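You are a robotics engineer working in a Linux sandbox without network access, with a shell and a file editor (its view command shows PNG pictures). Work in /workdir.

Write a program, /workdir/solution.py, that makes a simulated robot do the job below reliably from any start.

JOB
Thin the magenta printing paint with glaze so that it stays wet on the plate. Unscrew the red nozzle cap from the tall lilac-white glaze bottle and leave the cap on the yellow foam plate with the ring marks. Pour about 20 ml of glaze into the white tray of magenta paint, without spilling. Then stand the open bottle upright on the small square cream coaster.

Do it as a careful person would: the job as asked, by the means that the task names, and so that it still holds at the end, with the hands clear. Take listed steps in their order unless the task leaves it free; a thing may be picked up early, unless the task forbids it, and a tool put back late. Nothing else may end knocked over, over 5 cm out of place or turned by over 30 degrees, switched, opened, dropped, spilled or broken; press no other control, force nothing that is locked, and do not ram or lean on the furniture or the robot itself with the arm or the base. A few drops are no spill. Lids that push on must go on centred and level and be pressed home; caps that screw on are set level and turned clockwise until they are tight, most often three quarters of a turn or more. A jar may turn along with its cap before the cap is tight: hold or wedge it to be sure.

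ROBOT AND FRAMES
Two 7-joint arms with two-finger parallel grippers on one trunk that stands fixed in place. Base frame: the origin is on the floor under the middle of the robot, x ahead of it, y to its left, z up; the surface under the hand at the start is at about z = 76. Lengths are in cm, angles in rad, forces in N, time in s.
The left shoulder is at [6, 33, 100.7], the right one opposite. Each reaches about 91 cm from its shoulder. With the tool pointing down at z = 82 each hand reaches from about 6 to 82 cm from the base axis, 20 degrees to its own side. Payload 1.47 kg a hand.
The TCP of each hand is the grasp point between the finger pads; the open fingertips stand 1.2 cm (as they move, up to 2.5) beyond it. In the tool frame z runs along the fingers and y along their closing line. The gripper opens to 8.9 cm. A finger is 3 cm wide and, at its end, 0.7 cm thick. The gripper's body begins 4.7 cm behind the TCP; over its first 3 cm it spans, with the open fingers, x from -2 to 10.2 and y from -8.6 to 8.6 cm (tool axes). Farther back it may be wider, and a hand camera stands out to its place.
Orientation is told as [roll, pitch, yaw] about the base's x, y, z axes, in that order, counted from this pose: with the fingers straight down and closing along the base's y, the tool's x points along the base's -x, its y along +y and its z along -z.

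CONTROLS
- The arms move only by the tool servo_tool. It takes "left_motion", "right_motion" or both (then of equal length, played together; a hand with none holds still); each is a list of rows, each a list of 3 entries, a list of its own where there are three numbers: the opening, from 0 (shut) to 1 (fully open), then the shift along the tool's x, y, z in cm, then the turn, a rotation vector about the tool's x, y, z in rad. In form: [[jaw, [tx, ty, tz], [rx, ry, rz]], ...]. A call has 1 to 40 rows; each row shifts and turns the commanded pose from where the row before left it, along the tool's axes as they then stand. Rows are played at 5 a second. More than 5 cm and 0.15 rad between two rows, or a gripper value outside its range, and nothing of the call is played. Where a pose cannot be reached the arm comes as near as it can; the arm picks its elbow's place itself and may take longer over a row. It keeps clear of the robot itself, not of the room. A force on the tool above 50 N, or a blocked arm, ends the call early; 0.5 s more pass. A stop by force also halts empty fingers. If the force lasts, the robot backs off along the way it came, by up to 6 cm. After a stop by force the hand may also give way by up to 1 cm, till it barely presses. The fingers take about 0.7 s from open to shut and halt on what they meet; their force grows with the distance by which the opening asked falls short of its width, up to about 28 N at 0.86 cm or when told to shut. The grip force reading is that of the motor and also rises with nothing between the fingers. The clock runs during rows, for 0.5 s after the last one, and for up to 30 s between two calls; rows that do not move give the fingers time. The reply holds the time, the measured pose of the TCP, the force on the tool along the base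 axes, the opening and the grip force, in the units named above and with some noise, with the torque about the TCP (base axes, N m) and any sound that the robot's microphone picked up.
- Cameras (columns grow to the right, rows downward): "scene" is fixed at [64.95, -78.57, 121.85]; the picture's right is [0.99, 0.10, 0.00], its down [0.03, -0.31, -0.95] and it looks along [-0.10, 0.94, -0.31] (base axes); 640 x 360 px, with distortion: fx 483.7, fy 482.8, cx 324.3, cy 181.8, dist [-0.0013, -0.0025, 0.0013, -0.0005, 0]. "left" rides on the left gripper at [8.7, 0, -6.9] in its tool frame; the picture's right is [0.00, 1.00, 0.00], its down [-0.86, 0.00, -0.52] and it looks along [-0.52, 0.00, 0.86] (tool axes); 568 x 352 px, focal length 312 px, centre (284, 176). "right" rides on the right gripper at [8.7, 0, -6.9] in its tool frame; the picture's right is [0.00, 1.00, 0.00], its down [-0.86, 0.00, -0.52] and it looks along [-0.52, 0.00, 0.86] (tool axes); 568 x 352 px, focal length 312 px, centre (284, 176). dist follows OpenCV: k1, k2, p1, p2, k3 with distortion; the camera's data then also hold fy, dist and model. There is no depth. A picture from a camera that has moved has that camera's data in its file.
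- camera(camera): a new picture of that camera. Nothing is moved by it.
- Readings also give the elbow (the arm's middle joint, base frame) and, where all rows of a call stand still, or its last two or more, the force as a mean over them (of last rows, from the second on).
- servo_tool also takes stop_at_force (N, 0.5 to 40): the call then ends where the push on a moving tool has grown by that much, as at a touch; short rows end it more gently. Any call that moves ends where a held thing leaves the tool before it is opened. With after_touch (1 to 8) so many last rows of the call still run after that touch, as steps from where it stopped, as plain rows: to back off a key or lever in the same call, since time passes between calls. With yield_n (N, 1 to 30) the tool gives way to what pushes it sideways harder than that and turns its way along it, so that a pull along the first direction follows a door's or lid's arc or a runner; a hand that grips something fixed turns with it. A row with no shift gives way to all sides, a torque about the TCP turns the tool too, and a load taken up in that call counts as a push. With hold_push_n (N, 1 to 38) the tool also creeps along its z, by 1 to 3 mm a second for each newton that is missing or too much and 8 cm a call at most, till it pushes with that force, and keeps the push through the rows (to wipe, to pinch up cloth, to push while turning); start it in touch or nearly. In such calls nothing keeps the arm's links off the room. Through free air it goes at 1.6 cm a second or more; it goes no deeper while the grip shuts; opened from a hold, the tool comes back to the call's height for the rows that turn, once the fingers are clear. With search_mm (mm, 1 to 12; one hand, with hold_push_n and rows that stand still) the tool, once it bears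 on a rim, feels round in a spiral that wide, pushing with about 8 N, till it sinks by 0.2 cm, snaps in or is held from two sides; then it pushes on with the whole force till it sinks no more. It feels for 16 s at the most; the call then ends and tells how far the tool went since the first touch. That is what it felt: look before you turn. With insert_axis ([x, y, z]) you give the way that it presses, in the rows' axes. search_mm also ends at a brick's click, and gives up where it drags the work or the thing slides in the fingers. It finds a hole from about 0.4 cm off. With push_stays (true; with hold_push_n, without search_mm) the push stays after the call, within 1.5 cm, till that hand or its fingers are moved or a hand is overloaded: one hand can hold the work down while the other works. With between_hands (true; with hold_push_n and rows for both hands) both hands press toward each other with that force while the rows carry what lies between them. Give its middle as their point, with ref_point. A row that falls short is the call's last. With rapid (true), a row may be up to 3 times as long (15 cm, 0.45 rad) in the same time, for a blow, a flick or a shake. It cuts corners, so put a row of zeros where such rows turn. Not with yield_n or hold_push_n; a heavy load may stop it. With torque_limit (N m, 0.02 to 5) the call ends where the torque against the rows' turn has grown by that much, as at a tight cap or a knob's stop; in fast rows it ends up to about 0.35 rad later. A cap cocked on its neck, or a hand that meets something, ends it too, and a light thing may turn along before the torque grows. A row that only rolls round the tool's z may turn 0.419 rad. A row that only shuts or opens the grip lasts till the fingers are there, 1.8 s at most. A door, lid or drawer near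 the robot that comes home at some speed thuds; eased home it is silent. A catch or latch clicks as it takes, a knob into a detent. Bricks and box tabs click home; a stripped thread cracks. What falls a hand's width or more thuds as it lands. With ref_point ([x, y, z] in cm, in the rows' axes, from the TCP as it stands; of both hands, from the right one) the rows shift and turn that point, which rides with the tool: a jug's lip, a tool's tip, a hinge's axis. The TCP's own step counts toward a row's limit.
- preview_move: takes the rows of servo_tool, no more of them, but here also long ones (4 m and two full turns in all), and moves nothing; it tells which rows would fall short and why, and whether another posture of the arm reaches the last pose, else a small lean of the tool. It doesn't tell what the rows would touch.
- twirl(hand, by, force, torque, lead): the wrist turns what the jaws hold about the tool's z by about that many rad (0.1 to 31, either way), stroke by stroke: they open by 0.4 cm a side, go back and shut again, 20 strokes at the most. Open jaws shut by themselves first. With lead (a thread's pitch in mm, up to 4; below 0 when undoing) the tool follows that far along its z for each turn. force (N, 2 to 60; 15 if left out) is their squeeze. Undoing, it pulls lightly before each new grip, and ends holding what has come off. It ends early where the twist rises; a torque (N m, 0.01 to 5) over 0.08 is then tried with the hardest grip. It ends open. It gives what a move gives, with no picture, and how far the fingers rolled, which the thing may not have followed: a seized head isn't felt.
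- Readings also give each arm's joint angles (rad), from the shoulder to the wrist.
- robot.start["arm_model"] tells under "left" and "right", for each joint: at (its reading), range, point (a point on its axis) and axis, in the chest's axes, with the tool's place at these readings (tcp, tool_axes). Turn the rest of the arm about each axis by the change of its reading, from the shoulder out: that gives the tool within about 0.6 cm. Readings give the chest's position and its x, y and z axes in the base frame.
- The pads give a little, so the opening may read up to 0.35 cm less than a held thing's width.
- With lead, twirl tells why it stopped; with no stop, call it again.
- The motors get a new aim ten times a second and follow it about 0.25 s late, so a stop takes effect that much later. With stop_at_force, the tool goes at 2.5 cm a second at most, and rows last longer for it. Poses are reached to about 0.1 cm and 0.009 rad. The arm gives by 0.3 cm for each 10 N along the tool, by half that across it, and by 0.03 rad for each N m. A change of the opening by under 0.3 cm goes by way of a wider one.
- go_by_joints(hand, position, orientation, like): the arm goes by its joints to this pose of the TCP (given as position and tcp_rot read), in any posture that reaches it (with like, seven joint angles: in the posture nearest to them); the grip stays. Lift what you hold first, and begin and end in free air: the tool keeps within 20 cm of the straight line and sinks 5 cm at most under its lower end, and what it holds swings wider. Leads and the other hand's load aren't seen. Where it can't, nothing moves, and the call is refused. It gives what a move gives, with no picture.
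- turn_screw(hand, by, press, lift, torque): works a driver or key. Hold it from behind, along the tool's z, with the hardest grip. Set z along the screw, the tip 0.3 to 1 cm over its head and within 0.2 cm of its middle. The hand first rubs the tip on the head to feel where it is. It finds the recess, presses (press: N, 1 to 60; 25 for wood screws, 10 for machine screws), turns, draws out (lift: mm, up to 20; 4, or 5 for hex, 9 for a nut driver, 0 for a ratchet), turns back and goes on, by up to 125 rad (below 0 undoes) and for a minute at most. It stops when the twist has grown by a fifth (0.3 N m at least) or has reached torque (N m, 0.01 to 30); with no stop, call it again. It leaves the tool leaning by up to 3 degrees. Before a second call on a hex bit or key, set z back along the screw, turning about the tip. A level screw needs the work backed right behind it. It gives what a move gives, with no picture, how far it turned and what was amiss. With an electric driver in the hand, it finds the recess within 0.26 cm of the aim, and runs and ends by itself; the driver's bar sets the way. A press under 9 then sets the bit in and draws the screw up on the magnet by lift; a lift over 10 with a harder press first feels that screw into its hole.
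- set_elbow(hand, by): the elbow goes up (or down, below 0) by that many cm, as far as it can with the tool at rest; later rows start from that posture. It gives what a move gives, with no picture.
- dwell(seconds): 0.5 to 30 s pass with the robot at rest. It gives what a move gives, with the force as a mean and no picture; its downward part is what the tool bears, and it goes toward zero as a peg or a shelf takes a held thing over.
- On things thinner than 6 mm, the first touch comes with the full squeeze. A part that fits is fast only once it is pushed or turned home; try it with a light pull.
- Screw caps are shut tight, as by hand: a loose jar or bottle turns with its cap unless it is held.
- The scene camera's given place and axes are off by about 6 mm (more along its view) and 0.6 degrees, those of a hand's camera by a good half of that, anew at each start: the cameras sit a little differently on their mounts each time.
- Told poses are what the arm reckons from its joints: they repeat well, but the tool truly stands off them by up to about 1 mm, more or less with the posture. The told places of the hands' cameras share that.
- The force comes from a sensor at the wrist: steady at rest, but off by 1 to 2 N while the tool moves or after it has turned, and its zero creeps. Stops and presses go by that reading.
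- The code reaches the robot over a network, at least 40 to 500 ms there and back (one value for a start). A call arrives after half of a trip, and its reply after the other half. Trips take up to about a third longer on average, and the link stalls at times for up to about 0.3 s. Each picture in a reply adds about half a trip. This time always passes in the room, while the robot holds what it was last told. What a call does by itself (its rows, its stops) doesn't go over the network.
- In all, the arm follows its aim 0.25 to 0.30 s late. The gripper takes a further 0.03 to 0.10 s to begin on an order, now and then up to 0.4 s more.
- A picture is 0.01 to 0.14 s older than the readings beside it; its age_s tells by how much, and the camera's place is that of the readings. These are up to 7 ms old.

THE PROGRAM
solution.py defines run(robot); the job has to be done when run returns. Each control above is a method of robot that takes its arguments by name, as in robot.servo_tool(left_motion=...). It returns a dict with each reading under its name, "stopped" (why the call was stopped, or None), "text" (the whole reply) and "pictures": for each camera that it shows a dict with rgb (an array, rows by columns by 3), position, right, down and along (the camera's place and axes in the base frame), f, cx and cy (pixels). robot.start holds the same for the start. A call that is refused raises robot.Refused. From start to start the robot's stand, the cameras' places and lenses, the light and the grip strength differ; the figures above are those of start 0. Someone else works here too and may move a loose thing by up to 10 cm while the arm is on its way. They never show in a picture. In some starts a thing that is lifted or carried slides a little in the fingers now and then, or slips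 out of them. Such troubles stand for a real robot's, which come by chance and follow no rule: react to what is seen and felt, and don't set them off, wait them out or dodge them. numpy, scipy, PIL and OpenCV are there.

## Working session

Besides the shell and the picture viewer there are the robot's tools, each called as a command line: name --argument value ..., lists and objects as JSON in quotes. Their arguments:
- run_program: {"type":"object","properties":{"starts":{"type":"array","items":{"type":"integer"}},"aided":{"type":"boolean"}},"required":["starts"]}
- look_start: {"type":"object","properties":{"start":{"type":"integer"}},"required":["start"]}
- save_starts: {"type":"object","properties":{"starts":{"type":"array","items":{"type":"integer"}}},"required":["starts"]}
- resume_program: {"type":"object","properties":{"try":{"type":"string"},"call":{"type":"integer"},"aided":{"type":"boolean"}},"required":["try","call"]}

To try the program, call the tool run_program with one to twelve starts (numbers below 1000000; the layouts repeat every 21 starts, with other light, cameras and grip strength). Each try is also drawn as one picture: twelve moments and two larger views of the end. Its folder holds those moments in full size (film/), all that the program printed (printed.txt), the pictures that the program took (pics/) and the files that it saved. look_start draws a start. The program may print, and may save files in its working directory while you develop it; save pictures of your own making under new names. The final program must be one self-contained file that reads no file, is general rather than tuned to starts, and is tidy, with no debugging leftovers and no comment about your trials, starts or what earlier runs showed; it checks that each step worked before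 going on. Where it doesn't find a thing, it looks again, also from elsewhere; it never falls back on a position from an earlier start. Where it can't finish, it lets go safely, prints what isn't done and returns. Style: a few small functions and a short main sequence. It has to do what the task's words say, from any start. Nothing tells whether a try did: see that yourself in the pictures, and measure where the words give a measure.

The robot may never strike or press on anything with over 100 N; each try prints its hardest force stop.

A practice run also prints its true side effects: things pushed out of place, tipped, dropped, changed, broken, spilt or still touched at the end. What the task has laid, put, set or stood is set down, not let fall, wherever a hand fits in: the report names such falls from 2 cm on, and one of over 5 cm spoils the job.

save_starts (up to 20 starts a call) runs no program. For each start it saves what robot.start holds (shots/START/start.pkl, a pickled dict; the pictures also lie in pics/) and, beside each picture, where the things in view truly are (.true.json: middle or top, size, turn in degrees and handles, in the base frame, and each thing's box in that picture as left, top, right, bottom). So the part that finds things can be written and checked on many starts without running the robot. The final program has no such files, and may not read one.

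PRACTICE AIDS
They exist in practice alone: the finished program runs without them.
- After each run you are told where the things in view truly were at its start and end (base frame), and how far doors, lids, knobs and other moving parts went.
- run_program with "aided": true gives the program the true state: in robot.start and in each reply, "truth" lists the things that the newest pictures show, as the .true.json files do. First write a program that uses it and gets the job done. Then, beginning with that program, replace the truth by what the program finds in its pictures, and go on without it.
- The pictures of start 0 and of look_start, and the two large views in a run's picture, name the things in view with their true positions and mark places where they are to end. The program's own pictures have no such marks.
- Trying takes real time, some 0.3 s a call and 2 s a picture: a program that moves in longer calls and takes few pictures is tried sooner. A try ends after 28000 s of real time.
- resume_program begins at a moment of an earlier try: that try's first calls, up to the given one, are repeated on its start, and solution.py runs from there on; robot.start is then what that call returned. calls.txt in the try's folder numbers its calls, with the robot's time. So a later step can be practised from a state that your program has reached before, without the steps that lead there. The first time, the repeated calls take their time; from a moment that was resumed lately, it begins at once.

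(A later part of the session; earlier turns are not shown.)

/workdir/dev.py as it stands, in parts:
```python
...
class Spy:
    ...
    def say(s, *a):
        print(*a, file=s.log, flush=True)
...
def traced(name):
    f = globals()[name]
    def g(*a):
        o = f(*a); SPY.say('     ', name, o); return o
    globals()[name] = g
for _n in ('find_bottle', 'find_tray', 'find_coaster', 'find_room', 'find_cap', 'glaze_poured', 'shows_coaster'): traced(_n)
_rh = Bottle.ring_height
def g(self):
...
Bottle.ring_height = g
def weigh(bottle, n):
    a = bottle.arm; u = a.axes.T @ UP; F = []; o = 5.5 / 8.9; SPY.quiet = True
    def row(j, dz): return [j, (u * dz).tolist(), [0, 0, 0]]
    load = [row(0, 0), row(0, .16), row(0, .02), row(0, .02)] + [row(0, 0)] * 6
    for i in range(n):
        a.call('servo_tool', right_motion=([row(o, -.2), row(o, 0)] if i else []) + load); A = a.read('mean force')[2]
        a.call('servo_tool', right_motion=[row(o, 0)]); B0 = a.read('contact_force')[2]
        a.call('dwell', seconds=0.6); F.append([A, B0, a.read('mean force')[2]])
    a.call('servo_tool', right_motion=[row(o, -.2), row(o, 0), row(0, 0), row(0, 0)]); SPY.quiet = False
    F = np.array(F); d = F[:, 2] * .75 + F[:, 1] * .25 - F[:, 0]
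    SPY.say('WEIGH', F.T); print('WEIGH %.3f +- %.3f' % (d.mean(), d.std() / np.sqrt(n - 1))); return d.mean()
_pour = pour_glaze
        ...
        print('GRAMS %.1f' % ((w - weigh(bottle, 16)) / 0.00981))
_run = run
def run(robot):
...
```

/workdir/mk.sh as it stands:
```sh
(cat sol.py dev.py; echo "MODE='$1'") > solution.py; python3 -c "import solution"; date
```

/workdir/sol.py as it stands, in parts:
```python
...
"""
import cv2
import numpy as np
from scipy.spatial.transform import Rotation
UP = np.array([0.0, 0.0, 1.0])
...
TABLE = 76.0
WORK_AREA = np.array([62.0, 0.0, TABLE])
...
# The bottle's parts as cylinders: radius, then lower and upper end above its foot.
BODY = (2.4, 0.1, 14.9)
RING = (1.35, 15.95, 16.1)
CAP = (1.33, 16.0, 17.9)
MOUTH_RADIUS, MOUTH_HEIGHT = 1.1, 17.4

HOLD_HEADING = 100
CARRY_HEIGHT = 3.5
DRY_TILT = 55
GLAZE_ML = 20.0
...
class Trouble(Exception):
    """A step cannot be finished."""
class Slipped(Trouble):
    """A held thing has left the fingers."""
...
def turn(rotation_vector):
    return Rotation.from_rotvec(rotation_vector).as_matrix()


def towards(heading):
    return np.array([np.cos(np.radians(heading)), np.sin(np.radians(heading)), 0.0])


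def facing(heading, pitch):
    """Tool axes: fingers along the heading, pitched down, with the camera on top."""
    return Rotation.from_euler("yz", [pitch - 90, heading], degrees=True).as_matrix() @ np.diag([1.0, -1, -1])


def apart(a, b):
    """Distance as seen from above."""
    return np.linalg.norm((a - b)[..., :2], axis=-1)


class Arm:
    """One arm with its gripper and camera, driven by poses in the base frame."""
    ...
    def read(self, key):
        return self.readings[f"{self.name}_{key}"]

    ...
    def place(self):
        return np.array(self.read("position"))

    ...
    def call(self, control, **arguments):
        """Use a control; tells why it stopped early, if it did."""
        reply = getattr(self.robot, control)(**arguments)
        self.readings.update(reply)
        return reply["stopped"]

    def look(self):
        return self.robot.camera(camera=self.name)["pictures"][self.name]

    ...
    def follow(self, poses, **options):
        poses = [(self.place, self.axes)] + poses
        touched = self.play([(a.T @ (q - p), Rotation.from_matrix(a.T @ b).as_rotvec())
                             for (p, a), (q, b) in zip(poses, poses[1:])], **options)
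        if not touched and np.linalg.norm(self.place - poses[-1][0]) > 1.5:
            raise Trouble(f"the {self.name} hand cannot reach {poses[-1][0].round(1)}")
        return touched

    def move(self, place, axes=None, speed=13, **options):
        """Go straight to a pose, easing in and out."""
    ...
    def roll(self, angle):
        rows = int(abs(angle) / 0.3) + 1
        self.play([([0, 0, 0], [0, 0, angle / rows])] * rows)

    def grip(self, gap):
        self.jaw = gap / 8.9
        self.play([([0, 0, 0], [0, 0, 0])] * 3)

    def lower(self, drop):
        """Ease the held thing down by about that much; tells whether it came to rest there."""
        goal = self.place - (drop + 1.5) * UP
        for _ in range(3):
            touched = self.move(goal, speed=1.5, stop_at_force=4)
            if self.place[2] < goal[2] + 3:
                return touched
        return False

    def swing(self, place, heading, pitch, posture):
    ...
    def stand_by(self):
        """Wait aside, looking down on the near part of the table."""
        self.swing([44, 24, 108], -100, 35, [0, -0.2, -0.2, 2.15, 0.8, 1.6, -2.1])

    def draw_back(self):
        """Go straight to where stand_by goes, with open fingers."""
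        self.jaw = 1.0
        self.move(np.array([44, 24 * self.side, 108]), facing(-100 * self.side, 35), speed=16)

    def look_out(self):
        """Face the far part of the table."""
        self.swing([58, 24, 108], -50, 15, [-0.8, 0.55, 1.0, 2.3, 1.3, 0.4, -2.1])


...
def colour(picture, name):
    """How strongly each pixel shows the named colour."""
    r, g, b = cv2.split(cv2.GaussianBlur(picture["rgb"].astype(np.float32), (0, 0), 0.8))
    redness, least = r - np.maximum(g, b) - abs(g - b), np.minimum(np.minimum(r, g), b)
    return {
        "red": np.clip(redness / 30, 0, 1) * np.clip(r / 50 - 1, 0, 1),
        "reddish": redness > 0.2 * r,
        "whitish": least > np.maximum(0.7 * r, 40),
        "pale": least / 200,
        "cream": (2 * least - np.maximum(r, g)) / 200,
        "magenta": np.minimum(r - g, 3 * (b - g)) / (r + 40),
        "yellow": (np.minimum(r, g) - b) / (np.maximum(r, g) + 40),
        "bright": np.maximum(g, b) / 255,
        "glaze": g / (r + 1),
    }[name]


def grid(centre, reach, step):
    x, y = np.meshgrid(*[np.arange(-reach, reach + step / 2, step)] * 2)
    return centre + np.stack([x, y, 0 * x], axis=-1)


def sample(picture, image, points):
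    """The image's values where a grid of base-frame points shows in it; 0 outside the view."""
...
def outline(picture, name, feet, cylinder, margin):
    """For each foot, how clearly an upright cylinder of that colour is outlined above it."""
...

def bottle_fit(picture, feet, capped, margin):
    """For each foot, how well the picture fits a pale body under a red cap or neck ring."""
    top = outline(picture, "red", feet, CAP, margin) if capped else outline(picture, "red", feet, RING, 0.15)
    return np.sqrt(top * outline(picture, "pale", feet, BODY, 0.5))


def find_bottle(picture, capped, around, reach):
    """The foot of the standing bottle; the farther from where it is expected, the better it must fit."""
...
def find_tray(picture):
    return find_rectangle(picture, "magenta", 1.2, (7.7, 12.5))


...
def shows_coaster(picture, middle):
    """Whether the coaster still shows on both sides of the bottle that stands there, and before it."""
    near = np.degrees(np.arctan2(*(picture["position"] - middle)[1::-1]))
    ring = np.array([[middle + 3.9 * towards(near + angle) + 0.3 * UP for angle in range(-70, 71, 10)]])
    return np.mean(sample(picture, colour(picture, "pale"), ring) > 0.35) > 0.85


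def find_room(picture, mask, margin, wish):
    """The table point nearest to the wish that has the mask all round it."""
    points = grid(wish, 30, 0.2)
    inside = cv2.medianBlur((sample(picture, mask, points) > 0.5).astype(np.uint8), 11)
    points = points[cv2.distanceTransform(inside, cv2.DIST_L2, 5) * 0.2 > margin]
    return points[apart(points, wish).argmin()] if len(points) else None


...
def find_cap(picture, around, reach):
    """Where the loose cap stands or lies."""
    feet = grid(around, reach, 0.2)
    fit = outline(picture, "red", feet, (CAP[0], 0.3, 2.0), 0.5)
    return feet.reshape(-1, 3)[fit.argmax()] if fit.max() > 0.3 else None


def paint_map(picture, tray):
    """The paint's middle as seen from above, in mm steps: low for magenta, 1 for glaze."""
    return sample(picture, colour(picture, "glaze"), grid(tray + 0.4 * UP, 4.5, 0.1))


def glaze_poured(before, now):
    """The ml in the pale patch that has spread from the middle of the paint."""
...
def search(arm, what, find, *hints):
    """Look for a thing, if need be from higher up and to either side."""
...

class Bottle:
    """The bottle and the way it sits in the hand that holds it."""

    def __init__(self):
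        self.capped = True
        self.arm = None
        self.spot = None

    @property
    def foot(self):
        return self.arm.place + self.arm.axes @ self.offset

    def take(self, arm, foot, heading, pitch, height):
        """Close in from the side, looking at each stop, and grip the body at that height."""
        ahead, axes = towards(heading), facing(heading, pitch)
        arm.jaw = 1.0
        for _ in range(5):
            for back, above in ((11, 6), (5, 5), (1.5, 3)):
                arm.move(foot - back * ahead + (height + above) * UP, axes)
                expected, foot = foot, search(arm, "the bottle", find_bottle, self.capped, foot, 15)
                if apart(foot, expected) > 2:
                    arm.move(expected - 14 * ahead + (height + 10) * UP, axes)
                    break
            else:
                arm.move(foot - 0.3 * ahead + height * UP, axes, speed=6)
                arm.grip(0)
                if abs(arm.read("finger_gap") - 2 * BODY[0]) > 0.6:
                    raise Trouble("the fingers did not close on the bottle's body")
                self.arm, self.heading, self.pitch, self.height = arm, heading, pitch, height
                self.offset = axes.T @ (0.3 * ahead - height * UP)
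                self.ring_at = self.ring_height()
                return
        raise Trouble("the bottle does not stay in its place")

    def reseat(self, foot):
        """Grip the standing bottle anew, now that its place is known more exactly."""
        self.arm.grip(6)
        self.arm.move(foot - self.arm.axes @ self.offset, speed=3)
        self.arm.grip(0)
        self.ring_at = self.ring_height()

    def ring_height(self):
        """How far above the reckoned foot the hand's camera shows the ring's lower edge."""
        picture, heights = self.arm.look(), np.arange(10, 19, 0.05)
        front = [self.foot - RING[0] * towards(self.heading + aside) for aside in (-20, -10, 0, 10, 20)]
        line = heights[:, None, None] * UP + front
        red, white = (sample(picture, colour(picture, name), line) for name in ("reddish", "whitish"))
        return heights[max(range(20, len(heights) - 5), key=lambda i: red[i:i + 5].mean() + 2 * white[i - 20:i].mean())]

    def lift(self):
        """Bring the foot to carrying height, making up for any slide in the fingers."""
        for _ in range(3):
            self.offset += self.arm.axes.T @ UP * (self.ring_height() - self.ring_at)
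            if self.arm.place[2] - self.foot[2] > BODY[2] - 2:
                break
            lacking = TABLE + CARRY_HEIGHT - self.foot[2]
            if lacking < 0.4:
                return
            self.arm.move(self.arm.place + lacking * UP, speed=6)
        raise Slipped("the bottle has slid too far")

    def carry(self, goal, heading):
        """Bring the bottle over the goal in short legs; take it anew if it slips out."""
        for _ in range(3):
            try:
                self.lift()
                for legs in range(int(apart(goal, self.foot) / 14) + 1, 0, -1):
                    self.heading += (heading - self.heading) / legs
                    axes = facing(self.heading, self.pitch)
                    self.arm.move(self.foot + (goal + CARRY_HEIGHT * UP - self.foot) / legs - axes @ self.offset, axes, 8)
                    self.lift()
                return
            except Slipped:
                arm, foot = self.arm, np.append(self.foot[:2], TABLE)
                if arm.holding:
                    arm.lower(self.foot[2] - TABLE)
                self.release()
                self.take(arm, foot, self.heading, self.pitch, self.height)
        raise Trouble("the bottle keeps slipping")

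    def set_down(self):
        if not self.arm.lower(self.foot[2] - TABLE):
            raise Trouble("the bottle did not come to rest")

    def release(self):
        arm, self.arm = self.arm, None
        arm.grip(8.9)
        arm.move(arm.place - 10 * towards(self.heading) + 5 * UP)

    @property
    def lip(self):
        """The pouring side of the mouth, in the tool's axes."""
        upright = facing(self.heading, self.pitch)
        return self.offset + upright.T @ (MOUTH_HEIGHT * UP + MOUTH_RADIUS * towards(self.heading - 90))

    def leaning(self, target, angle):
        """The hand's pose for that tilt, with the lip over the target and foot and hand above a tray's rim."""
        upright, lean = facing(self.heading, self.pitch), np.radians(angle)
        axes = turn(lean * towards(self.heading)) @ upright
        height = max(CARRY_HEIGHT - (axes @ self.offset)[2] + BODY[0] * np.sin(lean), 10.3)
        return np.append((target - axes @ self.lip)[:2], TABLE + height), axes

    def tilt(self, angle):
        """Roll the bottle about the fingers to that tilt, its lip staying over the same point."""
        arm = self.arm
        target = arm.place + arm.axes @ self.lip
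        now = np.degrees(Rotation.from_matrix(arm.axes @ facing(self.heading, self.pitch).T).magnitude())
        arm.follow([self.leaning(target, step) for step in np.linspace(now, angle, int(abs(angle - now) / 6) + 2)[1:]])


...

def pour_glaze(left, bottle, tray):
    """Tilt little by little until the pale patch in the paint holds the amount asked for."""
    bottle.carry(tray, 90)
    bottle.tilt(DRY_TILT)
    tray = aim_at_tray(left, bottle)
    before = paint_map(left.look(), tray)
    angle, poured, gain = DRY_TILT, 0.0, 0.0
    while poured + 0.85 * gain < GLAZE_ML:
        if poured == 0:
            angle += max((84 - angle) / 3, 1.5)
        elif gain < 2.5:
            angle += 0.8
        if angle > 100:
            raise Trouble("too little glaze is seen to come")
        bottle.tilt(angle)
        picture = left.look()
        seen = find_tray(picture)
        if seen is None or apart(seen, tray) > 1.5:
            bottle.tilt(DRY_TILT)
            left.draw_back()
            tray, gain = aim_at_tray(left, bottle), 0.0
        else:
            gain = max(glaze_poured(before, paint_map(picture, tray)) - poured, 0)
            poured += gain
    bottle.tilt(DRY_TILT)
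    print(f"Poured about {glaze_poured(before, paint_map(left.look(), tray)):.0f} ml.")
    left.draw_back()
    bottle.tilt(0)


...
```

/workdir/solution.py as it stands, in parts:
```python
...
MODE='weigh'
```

```bash
cd /workdir && cp sol.py sol_v1.py && python3 - <<'EOF'
s=open('sol.py').read()
def rep(a,b):
    global s
    assert s.count(a)==1,(s.count(a),a)
    s=s.replace(a,b)
rep('DRY_TILT = 55','DRY_TILT = 50')
rep('HOLD_HEADING = 100\n','HOLD_HEADING, HOLD_PITCH, HOLD_HEIGHT = 100, 3, 10.5\n')
rep('''        """Ease the held thing down by about that much; tells whether it came to rest there."""
        goal = self.place - (drop + 1.5) * UP
        for _ in range(3):
            touched = self.move(goal, speed=1.5, stop_at_force=4)
            if self.place[2] < goal[2] + 3:
                return touched
        return False
''','''        """Ease down by about that much; tells whether a support was felt, and felt again."""
        goal = self.place - (drop + 1.5) * UP
        return all(self.move(goal, speed=1.5, stop_at_force=4) for _ in range(2))

    def rise(self):
        """Go straight up till the fingertips clear a standing bottle."""
        self.move(np.append(self.place[:2], max(self.place[2], TABLE + 25)))
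''')
rep('''        "reddish": redness > 0.2 * r,
        "whitish": least > np.maximum(0.7 * r, 40),
''','')
rep('''    fit = outline(picture, "red", feet, (CAP[0], 0.3, 2.0), 0.5)
    return feet.reshape(-1, 3)[fit.argmax()] if fit.max() > 0.3 else None
''','''    fit = outline(picture, "red", feet, (CAP[0], 0.3, 2.0), 0.5) * sample(picture, colour(picture, "red"), feet + 1.5 * UP)
    return feet.reshape(-1, 3)[fit.argmax()] if fit.max() > 0.22 else None


def shows_cap(picture, foot):
    """Whether the cap sits on the bottle's mouth."""
    return sample(picture, colour(picture, "red"), grid(foot + (MOUTH_HEIGHT - 0.2) * UP, 0.5, 0.1)).mean() > 0.5
''')
i=s.index('class Bottle:'); 
s=s[:i]+'''class Bottle:
    """The bottle and the way it sits in the hand that holds it."""

    def __init__(self):
        self.capped = True
        self.arm = None
        self.spot = None

    @property
    def offset(self):
        """The foot, from the TCP in the tool's axes."""
        return facing(0, self.pitch).T @ (self.slide + [0.3, 0, -self.height])

    @property
    def foot(self):
        return self.arm.place + self.arm.axes @ self.offset

    def take(self, arm, foot, heading, pitch, height):
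        """Close in from the side, looking at each stop, and grip the body at that height."""
        ahead, axes = towards(heading), facing(heading, pitch)
        arm.jaw = 1.0
        for _ in range(5):
            for back, above in ((11, 6), (5, 5), (1.5, 3)):
                arm.move(foot - back * ahead + (height + above) * UP, axes)
                expected, foot = foot, search(arm, "the bottle", find_bottle, self.capped, foot, 15)
                if apart(foot, expected) > 2:
                    arm.move(expected - 14 * ahead + (height + 10) * UP, axes)
                    break
            else:
                self.arm, self.heading, self.pitch, self.height = arm, heading, pitch, height
                return self.grip_at(foot)
        raise Trouble("the bottle does not stay in its place")

    def grip_at(self, foot):
        """Bring the open fingers round the bottle that stands there and shut them."""
        self.slide, self.first_seen = np.zeros(3), None
        self.arm.move(foot - self.arm.axes @ self.offset, speed=5)
        self.arm.grip(0)
        if not self.held_by_body():
            raise Trouble("the fingers did not close on the bottle's body")

    def held_by_body(self):
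        return abs(self.arm.read("finger_gap") - 2 * BODY[0]) < 0.6

    def check_slide(self):
        """See how far the bottle has slid in the fingers since the first look after the grip."""
        picture, upright = dict(self.arm.look()), facing(0, self.pitch) @ self.arm.axes.T
        picture["position"] = picture["position"] - self.arm.place
        picture.update({key: upright @ picture[key] for key in ("position", "right", "down", "along")})
        feet = np.mgrid[-1.5:2.2:0.1, -0.7:0.8:0.1, -6:1:0.1].T.reshape(70, -1, 3) - self.height * UP
        fit = bottle_fit(picture, feet, self.capped, 0.2, SHOULDER)
        if fit.max() > 0.25:
            seen = feet.reshape(-1, 3)[fit.argmax()]
            self.first_seen = seen if self.first_seen is None else self.first_seen
            self.slide = (seen - self.first_seen) * [1, 0, 1]

    def lift(self):
        """Bring the foot to carrying height, making up for any slide in the fingers."""
        for _ in range(4):
            self.check_slide()
            if self.height - self.slide[2] > SHOULDER[1] or not self.held_by_body():
                break
            lacking = TABLE + CARRY_HEIGHT - self.foot[2]
            if lacking < 0.5:
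                return
            self.arm.move(self.arm.place + lacking * UP, speed=6)
        raise Slipped("the bottle has slid too far")

    def carry(self, goal, heading):
        """Bring the bottle over the goal in short legs; if it has slid much, stand it and take it anew."""
        for _ in range(5):
            with suppress(Slipped):
                self.lift()
                for legs in range(int(apart(goal, self.foot) / 5) + 1, 0, -1):
                    self.heading += (heading - self.heading) / legs
                    axes = facing(self.heading, self.pitch)
                    self.arm.move(self.foot + (goal + CARRY_HEIGHT * UP - self.foot) / legs - axes @ self.offset, axes, 8)
                    self.lift()
                if np.linalg.norm(self.slide) < 1.2:
                    return
            arm, foot = self.arm, np.append(self.foot[:2], TABLE)
            if arm.holding:
                self.set_down()
            self.release()
            self.take(arm, foot, self.heading, self.pitch, self.height)
        raise Trouble("the bottle keeps slipping")

    def set_down(self):
        if not self.arm.lower(self.foot[2] - self.slide[2] - TABLE):
            raise Trouble("the bottle did not come to rest")

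    def release(self):
        arm, self.arm = self.arm, None
        arm.grip(8.9)
        arm.move(arm.place - 10 * towards(self.heading) + 5 * UP)

    @property
    def lip(self):
        """The pouring side of the mouth, from the TCP in the tool's axes."""
        return self.offset + facing(0, self.pitch).T @ [0, -MOUTH_RADIUS, MOUTH_HEIGHT]

    @property
    def lean(self):
        return np.degrees(Rotation.from_matrix(self.arm.axes @ facing(self.heading, self.pitch).T).magnitude())

    def leaning(self, target, angle):
        """The hand's pose for that tilt, with the lip over the target and foot and hand above a tray's rim."""
        upright, lean = facing(self.heading, self.pitch), np.radians(angle)
        axes = turn(lean * towards(self.heading)) @ upright
        height = max(CARRY_HEIGHT - (axes @ self.offset)[2] + BODY[0] * np.sin(lean), 10.3)
        return np.append((target - axes @ self.lip)[:2], TABLE + height), axes

    def lean_over(self, target):
        """Take the lip over the target, with the bottle leaning too little to pour."""
        self.target = target
        self.arm.move(*self.leaning(target, DRY_TILT), speed=7)

    def tilt(self, angle):
        """Roll the bottle about the fingers to that tilt, its lip staying over the target."""
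        angles = np.linspace(self.lean, angle, int(abs(angle - self.lean) / 6) + 2)[1:]
        self.arm.follow([self.leaning(self.target, step) for step in angles])

    def straighten(self):
        """Stop pouring and bring the bottle upright over the free place, clear of the tray."""
        self.tilt(DRY_TILT)
        self.lean_over(self.spot)
        self.check_slide()
        self.tilt(0)


# ---------------------------------------------------------------- the job


def fetch_bottle(left, right, bottle):
    """Bring the bottle to where both hands reach it, and hold it there in the right one."""
    left.stand_by()
    right.look_out()
    foot = find_bottle(right.look(), True, WORK_AREA, 42)
    arm, other = right, left
    if foot is None or foot[1] > 1:
        arm, other = left, right
        right.stand_by()
        left.look_out()
        foot = search(left, "the bottle", find_bottle, True, WORK_AREA, 42)
    from_shoulder = np.degrees(np.arctan2(foot[1] - 33 * arm.side, foot[0] - 6))
    bottle.take(arm, foot, from_shoulder - 22 * arm.side, 10, 11)
    bottle.spot = search(other, "a free place on the table", find_bare_table)
    bottle.carry(bottle.spot, -arm.side * HOLD_HEADING)
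    bottle.set_down()
    bottle.release()
    if arm is left:
        left.rise()
        left.stand_by()
    bottle.take(right, bottle.spot, HOLD_HEADING, HOLD_PITCH, HOLD_HEIGHT)


def unscrew_cap(left, bottle):
    """Twist the cap off from above while the right hand keeps the bottle still."""
    for _ in range(3):
        left.jaw = 0.5
        left.move(bottle.foot + 25 * UP, facing(0, 90))
        # Two views from opposite sides cancel the error of the camera's mount.
        first = search(left, "the cap", find_bottle, True, bottle.foot, 2)
        left.roll(np.pi)
        second = search(left, "the cap", find_bottle, True, bottle.foot, 2)
        bottle.arm.grip(6)
        bottle.grip_at((first + second) / 2)
        left.move(bottle.foot + (CAP[2] + 0.9) * UP, speed=6)
        left.call("twirl", hand="left", by=-20, force=25, torque=1.5, lead=-3)
        left.jaw = 0.0 if abs(left.read("finger_gap") - 2 * CAP[0]) < 0.35 else 0.5
        if left.move(left.place + 4 * UP, stop_at_force=15):
            left.grip(4.5)
            left.rise()
        left.unwind()
        if left.holding:
            bottle.capped = False
            return
    raise Trouble("the cap does not come off")


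def pick_up_cap(left, right, bottle):
    """Take the fallen cap from above, with the hand leaning away from the bottle."""
    if bottle.arm:
        bottle.release()
        right.rise()
        right.draw_back()
    left.draw_back()
    cap = find_cap(right.look(), bottle.spot, 30)
    if cap is None:
        cap = search(left, "the fallen cap", find_cap, bottle.spot, 30)
    left.move(cap + 25 * UP, facing(-45, 90))
    axes = facing(np.degrees(np.arctan2(*(cap - bottle.spot)[1::-1])), 105)
    for height in (25, 8):
        left.move(cap + height * UP, axes)
        cap = search(left, "the fallen cap", find_cap, cap, 8)
    left.jaw = 0.6
    left.move(cap + 5 * UP, axes)
    left.lower(3)
    left.move(left.place + 0.7 * UP)
    left.grip(0)
    if not left.holding:
        raise Slipped("the fingers missed the cap")
    left.rise()
    left.unwind()


def lay_cap(left, bottle):
    """Set the cap on the yellow plate, well inside its edge and clear of the right hand."""
    def find_plate(picture):
        return find_room(picture, colour(picture, "yellow") > 0.3, 4, wish)

    spot = wish = bottle.spot + [16.5, 0, 0]
    left.move(spot + 23 * UP, facing(0, 90))
    for height in (9, 5.5):
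        spot = search(left, "the yellow plate", find_plate)
        left.move(spot + height * UP, facing(0, 90))
    if not left.lower(2):
        raise Trouble("the cap did not come to rest")
    left.grip(4.5)
    left.move(spot + 12 * UP)
    search(left, "the cap on the plate", find_cap, spot, 3)
    left.rise()
    left.draw_back()


def remove_cap(left, right, bottle):
    """Take the cap from the bottle to the plate, fetching it again if it slips out."""
    for _ in range(4):
        with suppress(Slipped):
            if bottle.capped:
                unscrew_cap(left, bottle)
            else:
                pick_up_cap(left, right, bottle)
            return lay_cap(left, bottle)
        left.grip(4.5)
        left.rise()
        left.unwind()
        bottle.capped = right.holding and shows_cap(right.look(), bottle.foot)
    raise Trouble("the cap keeps slipping")


def aim_at_tray(left, bottle, tray):
    """Put the leaning bottle's lip over the tray, with the left camera close by the paint."""
    for aside in (0, 6, 12):
        bottle.lean_over(tray - [0, aside, 0])
        expected = find_tray(left.look())
        if expected is not None:
            bottle.lean_over(expected)
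            left.move(expected + [5.5, 12, 9], facing(-115, 5))
            seen = find_tray(left.look())
            if seen is not None and apart(seen, expected) < 2.5:
                bottle.check_slide()
                return bottle.lean_over(seen)
            left.draw_back()
    raise Trouble("the magenta tray cannot be seen")


def pour_glaze(left, right, bottle, tray):
    """Tilt little by little until the pale patch in the paint holds the amount asked for."""
    if bottle.arm is None:
        bottle.take(right, bottle.spot, HOLD_HEADING, HOLD_PITCH, HOLD_HEIGHT)
    bottle.carry(bottle.spot, 90)
    bottle.target = bottle.spot
    bottle.tilt(DRY_TILT)
    aim_at_tray(left, bottle, tray)
    before = paint_map(left.look(), bottle.target)
    angle, poured, gain = DRY_TILT, 0.0, 0.0
    while poured + 0.85 * gain < GLAZE_ML:
        if poured == 0:
            bottle.check_slide()
            angle += max((84 - angle) / 3, 1.5)
        elif gain < 2.5:
            angle += 0.8
        if angle > 100:
            raise Trouble("too little glaze is seen to come")
        bottle.tilt(angle)
        picture = left.look()
        seen = find_tray(picture)
        if seen is None or apart(seen, bottle.target) > 1.5:
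            bottle.tilt(DRY_TILT)
            left.draw_back()
            aim_at_tray(left, bottle, bottle.target)
            gain = 0.0
        else:
            gain = max(glaze_poured(before, paint_map(picture, bottle.target)) - poured, 0)
            poured += gain
    bottle.tilt(DRY_TILT)
    print(f"Poured about {glaze_poured(before, paint_map(left.look(), bottle.target)):.0f} ml.")
    left.draw_back()
    bottle.straighten()


def stand_on_coaster(left, right, bottle):
    for _ in range(3):
        bottle.carry(bottle.spot, HOLD_HEADING)
        coaster = search(left, "the coaster", find_coaster)
        bottle.carry(coaster, HOLD_HEADING)
        bottle.set_down()
        if shows_coaster(left.look(), coaster):
            bottle.release()
            search(right, "the bottle on the coaster", find_bottle, False, coaster + 0.3 * UP, 2.4)
            right.move(right.place + [2, -10, 12])
            return
    raise Trouble("the coaster does not stay in its place")


def let_go(robot, left, bottle):
    """Put down whatever is held, the bottle upright, and clear the hands."""
    def stop_pouring():
        if bottle.arm and bottle.lean > DRY_TILT:
            bottle.tilt(DRY_TILT)

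    def clear_left():
        if bottle.arm is not left:
            if left.holding:
                left.move(bottle.spot + [16.5, 0, 23])
                left.lower(20)
                left.grip(4.5)
            left.rise()
            left.draw_back()

    def put_down():
        if bottle.arm and bottle.arm.holding:
            if bottle.lean > 20:
                bottle.straighten()
            bottle.set_down()

    def release():
        if bottle.arm:
            bottle.release()

    for step in (stop_pouring, clear_left, put_down, release):
        try:
            step()
        except (Trouble, robot.Refused) as reason:
            print(f"While letting go: {reason}.")


def run(robot):
    readings = dict(robot.start)
    left, right, bottle = Arm(robot, "left", readings), Arm(robot, "right", readings), Bottle()
    to_do = ["unscrew the cap and leave it on the plate", "pour the glaze", "stand the bottle on the coaster"]
    try:
        tray = search(right, "the magenta tray", find_tray)
        fetch_bottle(left, right, bottle)
        remove_cap(left, right, bottle)
        to_do.pop(0)
        pour_glaze(left, right, bottle, tray)
        to_do.pop(0)
        stand_on_coaster(left, right, bottle)
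    except (Trouble, robot.Refused) as reason:
        print(f"Stopped: {reason}. Not done: {'; '.join(to_do)}.")
        let_go(robot, left, bottle)
'''
rep('import cv2\n','from contextlib import suppress\n\nimport cv2\n')
rep('BODY = (2.4, 0.1, 14.9)\n','BODY = (2.4, 0.1, 14.9)\nSHOULDER = (2.4, 14.0, 14.9)\n')
rep('''def bottle_fit(picture, feet, capped, margin):''','''def bottle_fit(picture, feet, capped, margin, body=BODY, body_margin=0.5):''')
rep('''feet, BODY, 0.5))''','''feet, body, body_margin))''')
rep('self.capped, 0.2, SHOULDER)','self.capped, 0.2, SHOULDER, 0.2)')
open('sol.py','w').write(s)

d=open('dev.py').read()
i=d.index('_rh = Bottle'); j=d.index('def weigh')
d=d[:i]+'''_rh = Bottle.check_slide
_bf = bottle_fit
def bottle_fit(*a):
    global FIT
    o = _bf(*a); FIT = o.max(); return o
def g(self):
    _rh(self); SPY.say('      slide', self.slide, 'fit %.2f' % FIT, self.first_seen, self.foot)
Bottle.check_slide = g
traced('shows_cap')
'''+d[j:]
i=d.index('def pour_glaze'); j=d.index('_run = run')
d=d[:i]+'''def pour_glaze(left, right, bottle, tray):
    if MODE in ('dry', 'drop'):
        if bottle.arm is None: bottle.take(right, bottle.spot, HOLD_HEADING, HOLD_PITCH, HOLD_HEIGHT)
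        return
    _pour(left, right, bottle, tray)
_lay = lay_cap
DROPPED = []
def lay_cap(left, bottle):
    if MODE == 'drop' and not DROPPED:
        DROPPED.append(1); k = int(SPY.start['left_position'][0] * 100) % 6
        SPY.say('DROP', k); print('DROP', k)
        left.move(left.place + [[0, 0, 0], [1.5, 0.3, 0], [3, -0.5, 0], [4.5, 0, 0], [7, 0, 0], [-2.5, 1, 0]][k]); left.grip(3.6); left.grip(0)
        raise Slipped('test')
    _lay(left, bottle)
'''+d[j:]
open('dev.py','w').write(d)
EOF
python3 -c "
import numpy as np; print(np.mgrid[-1.5:2.2:0.1, -0.7:0.8:0.1, -6:1:0.1].T.shape)"; sh mk.sh drop
```

```text
(70, 15, 37, 3)
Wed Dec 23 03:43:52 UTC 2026
```

```bash
cd /workdir && python3 - <<'EOF'
s=open('sol.py').read()
a='''    def grip(self, gap):'''
s=s.replace(a,'''    def unwind(self):
        """Roll the wrist back to near the middle of its range."""
        self.roll(self.read("joint angles")[6] - 0.7)

'''+a)
open('sol.py','w').write(s)
EOF
sh mk.sh drop
```

```text
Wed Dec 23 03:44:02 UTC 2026
```

run_program --starts '[21,22,23,24,25,26,27,28,29,30,31,6]' --aided true

```text
start 21: the program ran to its end; ended at 241 s after 140 calls; force stops 0; side effects: glaze bottle/cap tipped; glaze bottle/cap on the floor; picture: runs/014_start21/film.png
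truly, at the start (base frame, cm): glaze bottle middle [87.7, 3.3, 84.7], turned -86.0 degrees; paint tray middle [40.0, -8.0, 77.0], turned -90.0 degrees; blank pulpboard coaster middle [40.0, 15.0, 76.1], turned -90.0 degrees; paint tray middle [55.5, -23.5, 77.0], turned -88.0 degrees
truly, at the end (base frame, cm): glaze bottle middle [47.0, 3.3, 84.7], turned -146.0 degrees; paint tray middle [40.0, -8.0, 77.0], turned -90.0 degrees; blank pulpboard coaster middle [41.8, 22.7, 76.1], turned -90.0 degrees; paint tray middle [55.5, -23.5, 77.0], turned -88.0 degrees; gel printing plate middle [61.7, 29.5, 76.6], turned -90.0 degrees; craft foam plate middle [58.6, -1.2, 76.3], turned -90.0 degrees
DROP 5
Stopped: the cap keeps slipping. Not done: unscrew the cap and leave it on the plate; pour the glaze; stand the bottle on the coaster.
REAL 405

start 22: the program ran to its end; ended at 105 s after 73 calls; force stops 0; side effects: none; picture: runs/014_start22/film.png
truly, at the start (base frame, cm): glaze bottle middle [87.7, -6.7, 84.7], turned -86.0 degrees; paint tray middle [40.0, -18.0, 77.0], turned -90.0 degrees; blank pulpboard coaster middle [40.0, 5.0, 76.1], turned -90.0 degrees; paint tray middle [55.5, -33.5, 77.0], turned -88.0 degrees; gel printing plate middle [61.7, 19.5, 76.6], turned -90.0 degrees; craft foam plate middle [58.6, -11.2, 76.3], turned -90.0 degrees
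truly, at the end (base frame, cm): glaze bottle middle [46.1, -3.4, 84.7], turned -26.0 degrees; paint tray middle [40.0, -18.0, 77.0], turned -90.0 degrees; blank pulpboard coaster middle [40.0, 5.0, 76.1], turned -90.0 degrees; paint tray middle [55.5, -33.5, 77.0], turned -88.0 degrees; gel printing plate middle [61.7, 19.5, 76.6], turned -90.0 degrees; craft foam plate middle [58.6, -11.2, 76.3], turned -90.0 degrees; paper sheet middle [62.2, 49.5, 76.0], its own corners [[51.2, 63.2, 76.0], [51.7, 35.4, 76.0], [73.2, 35.7, 76.0], [72.8, 63.6, 76.0]], 100% lying open
DROP 2
Stopped: the left hand cannot reach [ 76.2 -18.4 101. ]. Not done: unscrew the cap and leave it on the plate; pour the glaze; stand the bottle on the coaster.
REAL 218

start 23: the program ran to its end; ended at 118 s after 79 calls; force stops 0; side effects: glaze bottle/cap tipped; picture: runs/014_start23/film.png
truly, at the start (base frame, cm): glaze bottle middle [87.7, -1.7, 84.7], turned -86.0 degrees; paint tray middle [40.0, -13.0, 77.0], turned -90.0 degrees; blank pulpboard coaster middle [40.0, 10.0, 76.1], turned -90.0 degrees; paint tray middle [55.5, -28.5, 77.0], turned -88.0 degrees; craft foam plate middle [58.6, -6.2, 76.3], turned -90.0 degrees
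truly, at the end (base frame, cm): glaze bottle middle [45.0, 0.2, 84.7], turned -29.0 degrees; paint tray middle [40.0, -13.0, 77.0], turned -90.0 degrees; blank pulpboard coaster middle [40.0, 10.0, 76.1], turned -90.0 degrees; paint tray middle [55.5, -28.5, 77.0], turned -88.0 degrees; gel printing plate middle [61.7, 24.5, 76.6], turned -90.0 degrees; craft foam plate middle [58.6, -6.2, 76.3], turned -90.0 degrees
DROP 2
Stopped: the fallen cap cannot be seen. Not done: unscrew the cap and leave it on the plate; pour the glaze; stand the bottle on the coaster.
REAL 226

start 24: the program ran to its end; ended at 186 s after 127 calls; force stops 0; side effects: none; picture: runs/014_start24/film.png
truly, at the start (base frame, cm): glaze bottle middle [87.7, 3.3, 84.7], turned -86.0 degrees; paint tray middle [40.0, -8.0, 77.0], turned -90.0 degrees; blank pulpboard coaster middle [40.0, 15.0, 76.1], turned -90.0 degrees; paint tray middle [55.5, -23.5, 77.0], turned -88.0 degrees
truly, at the end (base frame, cm): glaze bottle middle [39.9, 15.3, 85.0], turned -147.0 degrees; paint tray middle [40.0, -8.0, 77.0], turned -90.0 degrees; blank pulpboard coaster middle [40.0, 15.0, 76.1], turned -90.0 degrees; craft foam plate middle [58.6, -1.2, 76.3], turned -90.0 degrees; nozzle cap middle [63.5, -1.8, 78.2], turned 29.0 degrees; paint tray middle [55.5, -23.5, 77.0], turned -88.0 degrees; gel printing plate middle [61.7, 29.5, 76.6], turned -90.0 degrees
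truly, parts that move: brayer roller turns from 0 (shut) to 360 (open) degrees: 0 at the start, 0 to 0 on the way, 0 at the end
DROP 4
REAL 382

start 25: the program ran to its end; ended at 130 s after 94 calls; force stops 0; side effects: none; picture: runs/014_start25/film.png
truly, at the start (base frame, cm): glaze bottle middle [87.7, -6.7, 84.7], turned -86.0 degrees; paint tray middle [40.0, -18.0, 77.0], turned -90.0 degrees; blank pulpboard coaster middle [40.0, 5.0, 76.1], turned -90.0 degrees
truly, at the end (base frame, cm): glaze bottle middle [46.8, -4.1, 84.7], turned -26.0 degrees; paint tray middle [40.0, -18.0, 77.0], turned -90.0 degrees; blank pulpboard coaster middle [40.0, 5.0, 76.1], turned -90.0 degrees; nozzle cap middle [63.5, -9.8, 78.2], turned 139.0 degrees; craft foam plate middle [58.6, -11.2, 76.3], turned -90.0 degrees; paint tray middle [55.5, -33.5, 77.0], turned -88.0 degrees; print offcut middle [88.1, -21.4, 79.2], its own corners [[89.3, -15.9, 79.1], [83.0, -23.7, 79.1], [86.9, -26.8, 79.2], [93.2, -19.0, 79.1]], 100% lying open; tape dispenser middle [85.3, 7.8, 79.1], turned -78.0 degrees; gel printing plate middle [61.7, 19.5, 76.6], turned -90.0 degrees; monoprint middle [87.0, -29.6, 79.1], its own corners [[88.0, -15.2, 79.1], [74.2, -36.5, 79.1], [85.9, -44.1, 79.1], [99.8, -22.8, 79.1]], 100% lying open; paper pad middle [87.0, -29.6, 77.7], turned -123.0 degrees; wax block middle [94.2, -13.4, 78.3], turned -123.0 degrees; texture stamp middle [93.8, -16.9, 78.6], turned -123.0 degrees; print tray middle [87.0, -29.6, 78.2], turned -123.0 degrees; eraser middle [94.7, -10.5, 76.6], turned -90.0 degrees; ball stylus middle [98.9, -8.0, 82.7], turned -90.0 degrees
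DROP 4
Stopped: the left hand cannot reach [ 61.9  -9.8 101. ]. Not done: unscrew the cap and leave it on the plate; pour the glaze; stand the bottle on the coaster.
While letting go: the left hand cannot reach [ 61.8  -9.7 101. ].
REAL 278

start 26: the program ran to its end; ended at 139 s after 77 calls; force stops 0; side effects: glaze bottle/cap tipped; picture: runs/014_start26/film.png
truly, at the start (base frame, cm): glaze bottle middle [87.7, -1.7, 84.7], turned -86.0 degrees; paint tray middle [40.0, -13.0, 77.0], turned -90.0 degrees; blank pulpboard coaster middle [40.0, 10.0, 76.1], turned -90.0 degrees
truly, at the end (base frame, cm): glaze bottle middle [45.5, -0.6, 84.7], turned -29.0 degrees; paint tray middle [40.0, -13.0, 77.0], turned -90.0 degrees; blank pulpboard coaster middle [40.0, 10.0, 76.1], turned -90.0 degrees; nozzle cap middle [41.5, 0.8, 77.3], turned -18.0 degrees; craft foam plate middle [58.6, -6.2, 76.3], turned -90.0 degrees; paint tray middle [55.5, -28.5, 77.0], turned -88.0 degrees; gel printing plate middle [61.7, 24.5, 76.6], turned -90.0 degrees
DROP 5
Stopped: the left hand cannot reach [42.   0.8 81. ]. Not done: unscrew the cap and leave it on the plate; pour the glaze; stand the bottle on the coaster.
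While letting go: the left hand cannot reach [ 42.9   0.3 101. ].
REAL 276

start 27: the program ran to its end; ended at 181 s after 127 calls; force stops 0; side effects: none; picture: runs/014_start27/film.png
truly, at the start (base frame, cm): glaze bottle middle [87.7, 3.3, 84.7], turned -86.0 degrees; paint tray middle [40.0, -8.0, 77.0], turned -90.0 degrees; blank pulpboard coaster middle [40.0, 15.0, 76.1], turned -90.0 degrees
truly, at the end (base frame, cm): glaze bottle middle [40.3, 15.4, 85.0], turned -145.0 degrees; paint tray middle [40.0, -8.0, 77.0], turned -90.0 degrees; blank pulpboard coaster middle [40.0, 15.0, 76.1], turned -90.0 degrees; craft foam plate middle [58.6, -1.2, 76.3], turned -90.0 degrees; nozzle cap middle [62.2, -0.4, 78.2], turned 19.0 degrees; paint tray middle [55.5, -23.5, 77.0], turned -88.0 degrees; gel printing plate middle [61.7, 29.5, 76.6], turned -90.0 degrees
truly, parts that move: brayer roller turns from 0 (shut) to 360 (open) degrees: 0 at the start, 0 to 0 on the way, 0 at the end
DROP 1
REAL 360

start 28: the program ran to its end; ended at 113 s after 73 calls; force stops 0; side effects: glaze bottle/cap tipped; picture: runs/014_start28/film.png
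truly, at the start (base frame, cm): glaze bottle middle [87.7, -6.7, 84.7], turned -86.0 degrees; paint tray middle [40.0, -18.0, 77.0], turned -90.0 degrees; blank pulpboard coaster middle [40.0, 5.0, 76.1], turned -90.0 degrees; gel printing plate middle [61.7, 19.5, 76.6], turned -90.0 degrees; craft foam plate middle [58.6, -11.2, 76.3], turned -90.0 degrees
truly, at the end (base frame, cm): glaze bottle middle [46.3, -3.5, 84.7], turned -25.0 degrees; paint tray middle [40.0, -18.0, 77.0], turned -90.0 degrees; blank pulpboard coaster middle [40.0, 5.0, 76.1], turned -90.0 degrees; paint tray middle [55.5, -33.5, 77.0], turned -88.0 degrees; gel printing plate middle [61.7, 19.5, 76.6], turned -90.0 degrees; craft foam plate middle [58.6, -11.2, 76.3], turned -90.0 degrees; paper sheet middle [62.2, 49.5, 76.0], its own corners [[51.2, 63.2, 76.0], [51.7, 35.4, 76.0], [73.2, 35.7, 76.0], [72.8, 63.6, 76.0]], 100% lying open
DROP 3
Stopped: the left hand cannot reach [ 72.8   5.4 101. ]. Not done: unscrew the cap and leave it on the plate; pour the glaze; stand the bottle on the coaster.
REAL 228

start 29: the program ran to its end; ended at 183 s after 122 calls; force stops 0; side effects: none; picture: runs/014_start29/film.png
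truly, at the start (base frame, cm): glaze bottle middle [87.7, -1.7, 84.7], turned -86.0 degrees; paint tray middle [40.0, -13.0, 77.0], turned -90.0 degrees; blank pulpboard coaster middle [40.0, 10.0, 76.1], turned -90.0 degrees; paint tray middle [55.5, -28.5, 77.0], turned -88.0 degrees; gel printing plate middle [61.7, 24.5, 76.6], turned -90.0 degrees; craft foam plate middle [58.6, -6.2, 76.3], turned -90.0 degrees
truly, at the end (base frame, cm): glaze bottle middle [40.0, 10.2, 85.0], turned -31.0 degrees; paint tray middle [40.0, -13.0, 77.0], turned -90.0 degrees; blank pulpboard coaster middle [40.0, 10.0, 76.1], turned -90.0 degrees; craft foam plate middle [58.6, -6.2, 76.3], turned -90.0 degrees; nozzle cap middle [62.6, -4.4, 78.2], turned 133.0 degrees; paint tray middle [55.5, -28.5, 77.0], turned -88.0 degrees; gel printing plate middle [61.7, 24.5, 76.6], turned -90.0 degrees
DROP 1
REAL 370

start 30: the program ran to its end; ended at 103 s after 73 calls; force stops 0; side effects: glaze bottle/cap tipped; picture: runs/014_start30/film.png
truly, at the start (base frame, cm): glaze bottle middle [87.7, -6.7, 84.7], turned -86.0 degrees; paint tray middle [40.0, -18.0, 77.0], turned -90.0 degrees; blank pulpboard coaster middle [40.0, 5.0, 76.1], turned -90.0 degrees; paint tray middle [55.5, -33.5, 77.0], turned -88.0 degrees; craft foam plate middle [58.6, -11.2, 76.3], turned -90.0 degrees; gel printing plate middle [61.7, 19.5, 76.6], turned -90.0 degrees
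truly, at the end (base frame, cm): glaze bottle middle [45.9, -3.7, 84.7], turned -28.0 degrees; paint tray middle [40.0, -18.0, 77.0], turned -90.0 degrees; blank pulpboard coaster middle [40.0, 5.0, 76.1], turned -90.0 degrees; paint tray middle [55.5, -33.5, 77.0], turned -88.0 degrees; gel printing plate middle [61.7, 19.5, 76.6], turned -90.0 degrees; craft foam plate middle [58.6, -11.2, 76.3], turned -90.0 degrees; nozzle cap middle [67.8, -4.7, 77.1], turned 159.0 degrees; paper sheet middle [62.2, 49.5, 76.0], its own corners [[51.2, 63.2, 76.0], [51.7, 35.4, 76.0], [73.2, 35.7, 76.0], [72.8, 63.6, 76.0]], 100% lying open
DROP 1
Stopped: the left hand cannot reach [ 67.8  -4.  101. ]. Not done: unscrew the cap and leave it on the plate; pour the glaze; stand the bottle on the coaster.
REAL 221

start 31: the program ran to its end; ended at 200 s after 122 calls; force stops 0; side effects: none; picture: runs/014_start31/film.png
truly, at the start (base frame, cm): glaze bottle middle [87.7, -1.7, 84.7], turned -86.0 degrees; paint tray middle [40.0, -13.0, 77.0], turned -90.0 degrees; blank pulpboard coaster middle [40.0, 10.0, 76.1], turned -90.0 degrees; paint tray middle [55.5, -28.5, 77.0], turned -88.0 degrees; craft foam plate middle [58.6, -6.2, 76.3], turned -90.0 degrees
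truly, at the end (base frame, cm): glaze bottle middle [39.7, 9.7, 85.0], turned -31.0 degrees; paint tray middle [40.0, -13.0, 77.0], turned -90.0 degrees; blank pulpboard coaster middle [40.0, 10.0, 76.1], turned -90.0 degrees; craft foam plate middle [58.6, -6.2, 76.3], turned -90.0 degrees; nozzle cap middle [62.3, -2.7, 78.2], turned 119.0 degrees; paint tray middle [55.5, -28.5, 77.0], turned -88.0 degrees; gel printing plate middle [61.7, 24.5, 76.6], turned -90.0 degrees
DROP 3
REAL 407

start 6: the program ran to its end; ended at 138 s after 84 calls; force stops 0; side effects: glaze bottle/cap tipped; picture: runs/014_start6/film.png
truly, at the start (base frame, cm): glaze bottle middle [87.7, 3.3, 84.7], turned -86.0 degrees; paint tray middle [40.0, -8.0, 77.0], turned -90.0 degrees; blank pulpboard coaster middle [40.0, 15.0, 76.1], turned -90.0 degrees; paint tray middle [55.5, -23.5, 77.0], turned -88.0 degrees; craft foam plate middle [58.6, -1.2, 76.3], turned -90.0 degrees
truly, at the end (base frame, cm): glaze bottle middle [45.6, 3.0, 84.7], turned -144.0 degrees; paint tray middle [40.0, -8.0, 77.0], turned -90.0 degrees; blank pulpboard coaster middle [40.0, 15.0, 76.1], turned -90.0 degrees; paint tray middle [55.5, -23.5, 77.0], turned -88.0 degrees; gel printing plate middle [61.7, 29.5, 76.6], turned -90.0 degrees; craft foam plate middle [58.6, -1.2, 76.3], turned -90.0 degrees
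truly, parts that move: brayer roller turns from 0 (shut) to 360 (open) degrees: 0 at the start, 0 to 0 on the way, 0 at the end
DROP 2
Stopped: the fallen cap cannot be seen. Not done: unscrew the cap and leave it on the plate; pour the glaze; stand the bottle on the coaster.
REAL 269
```

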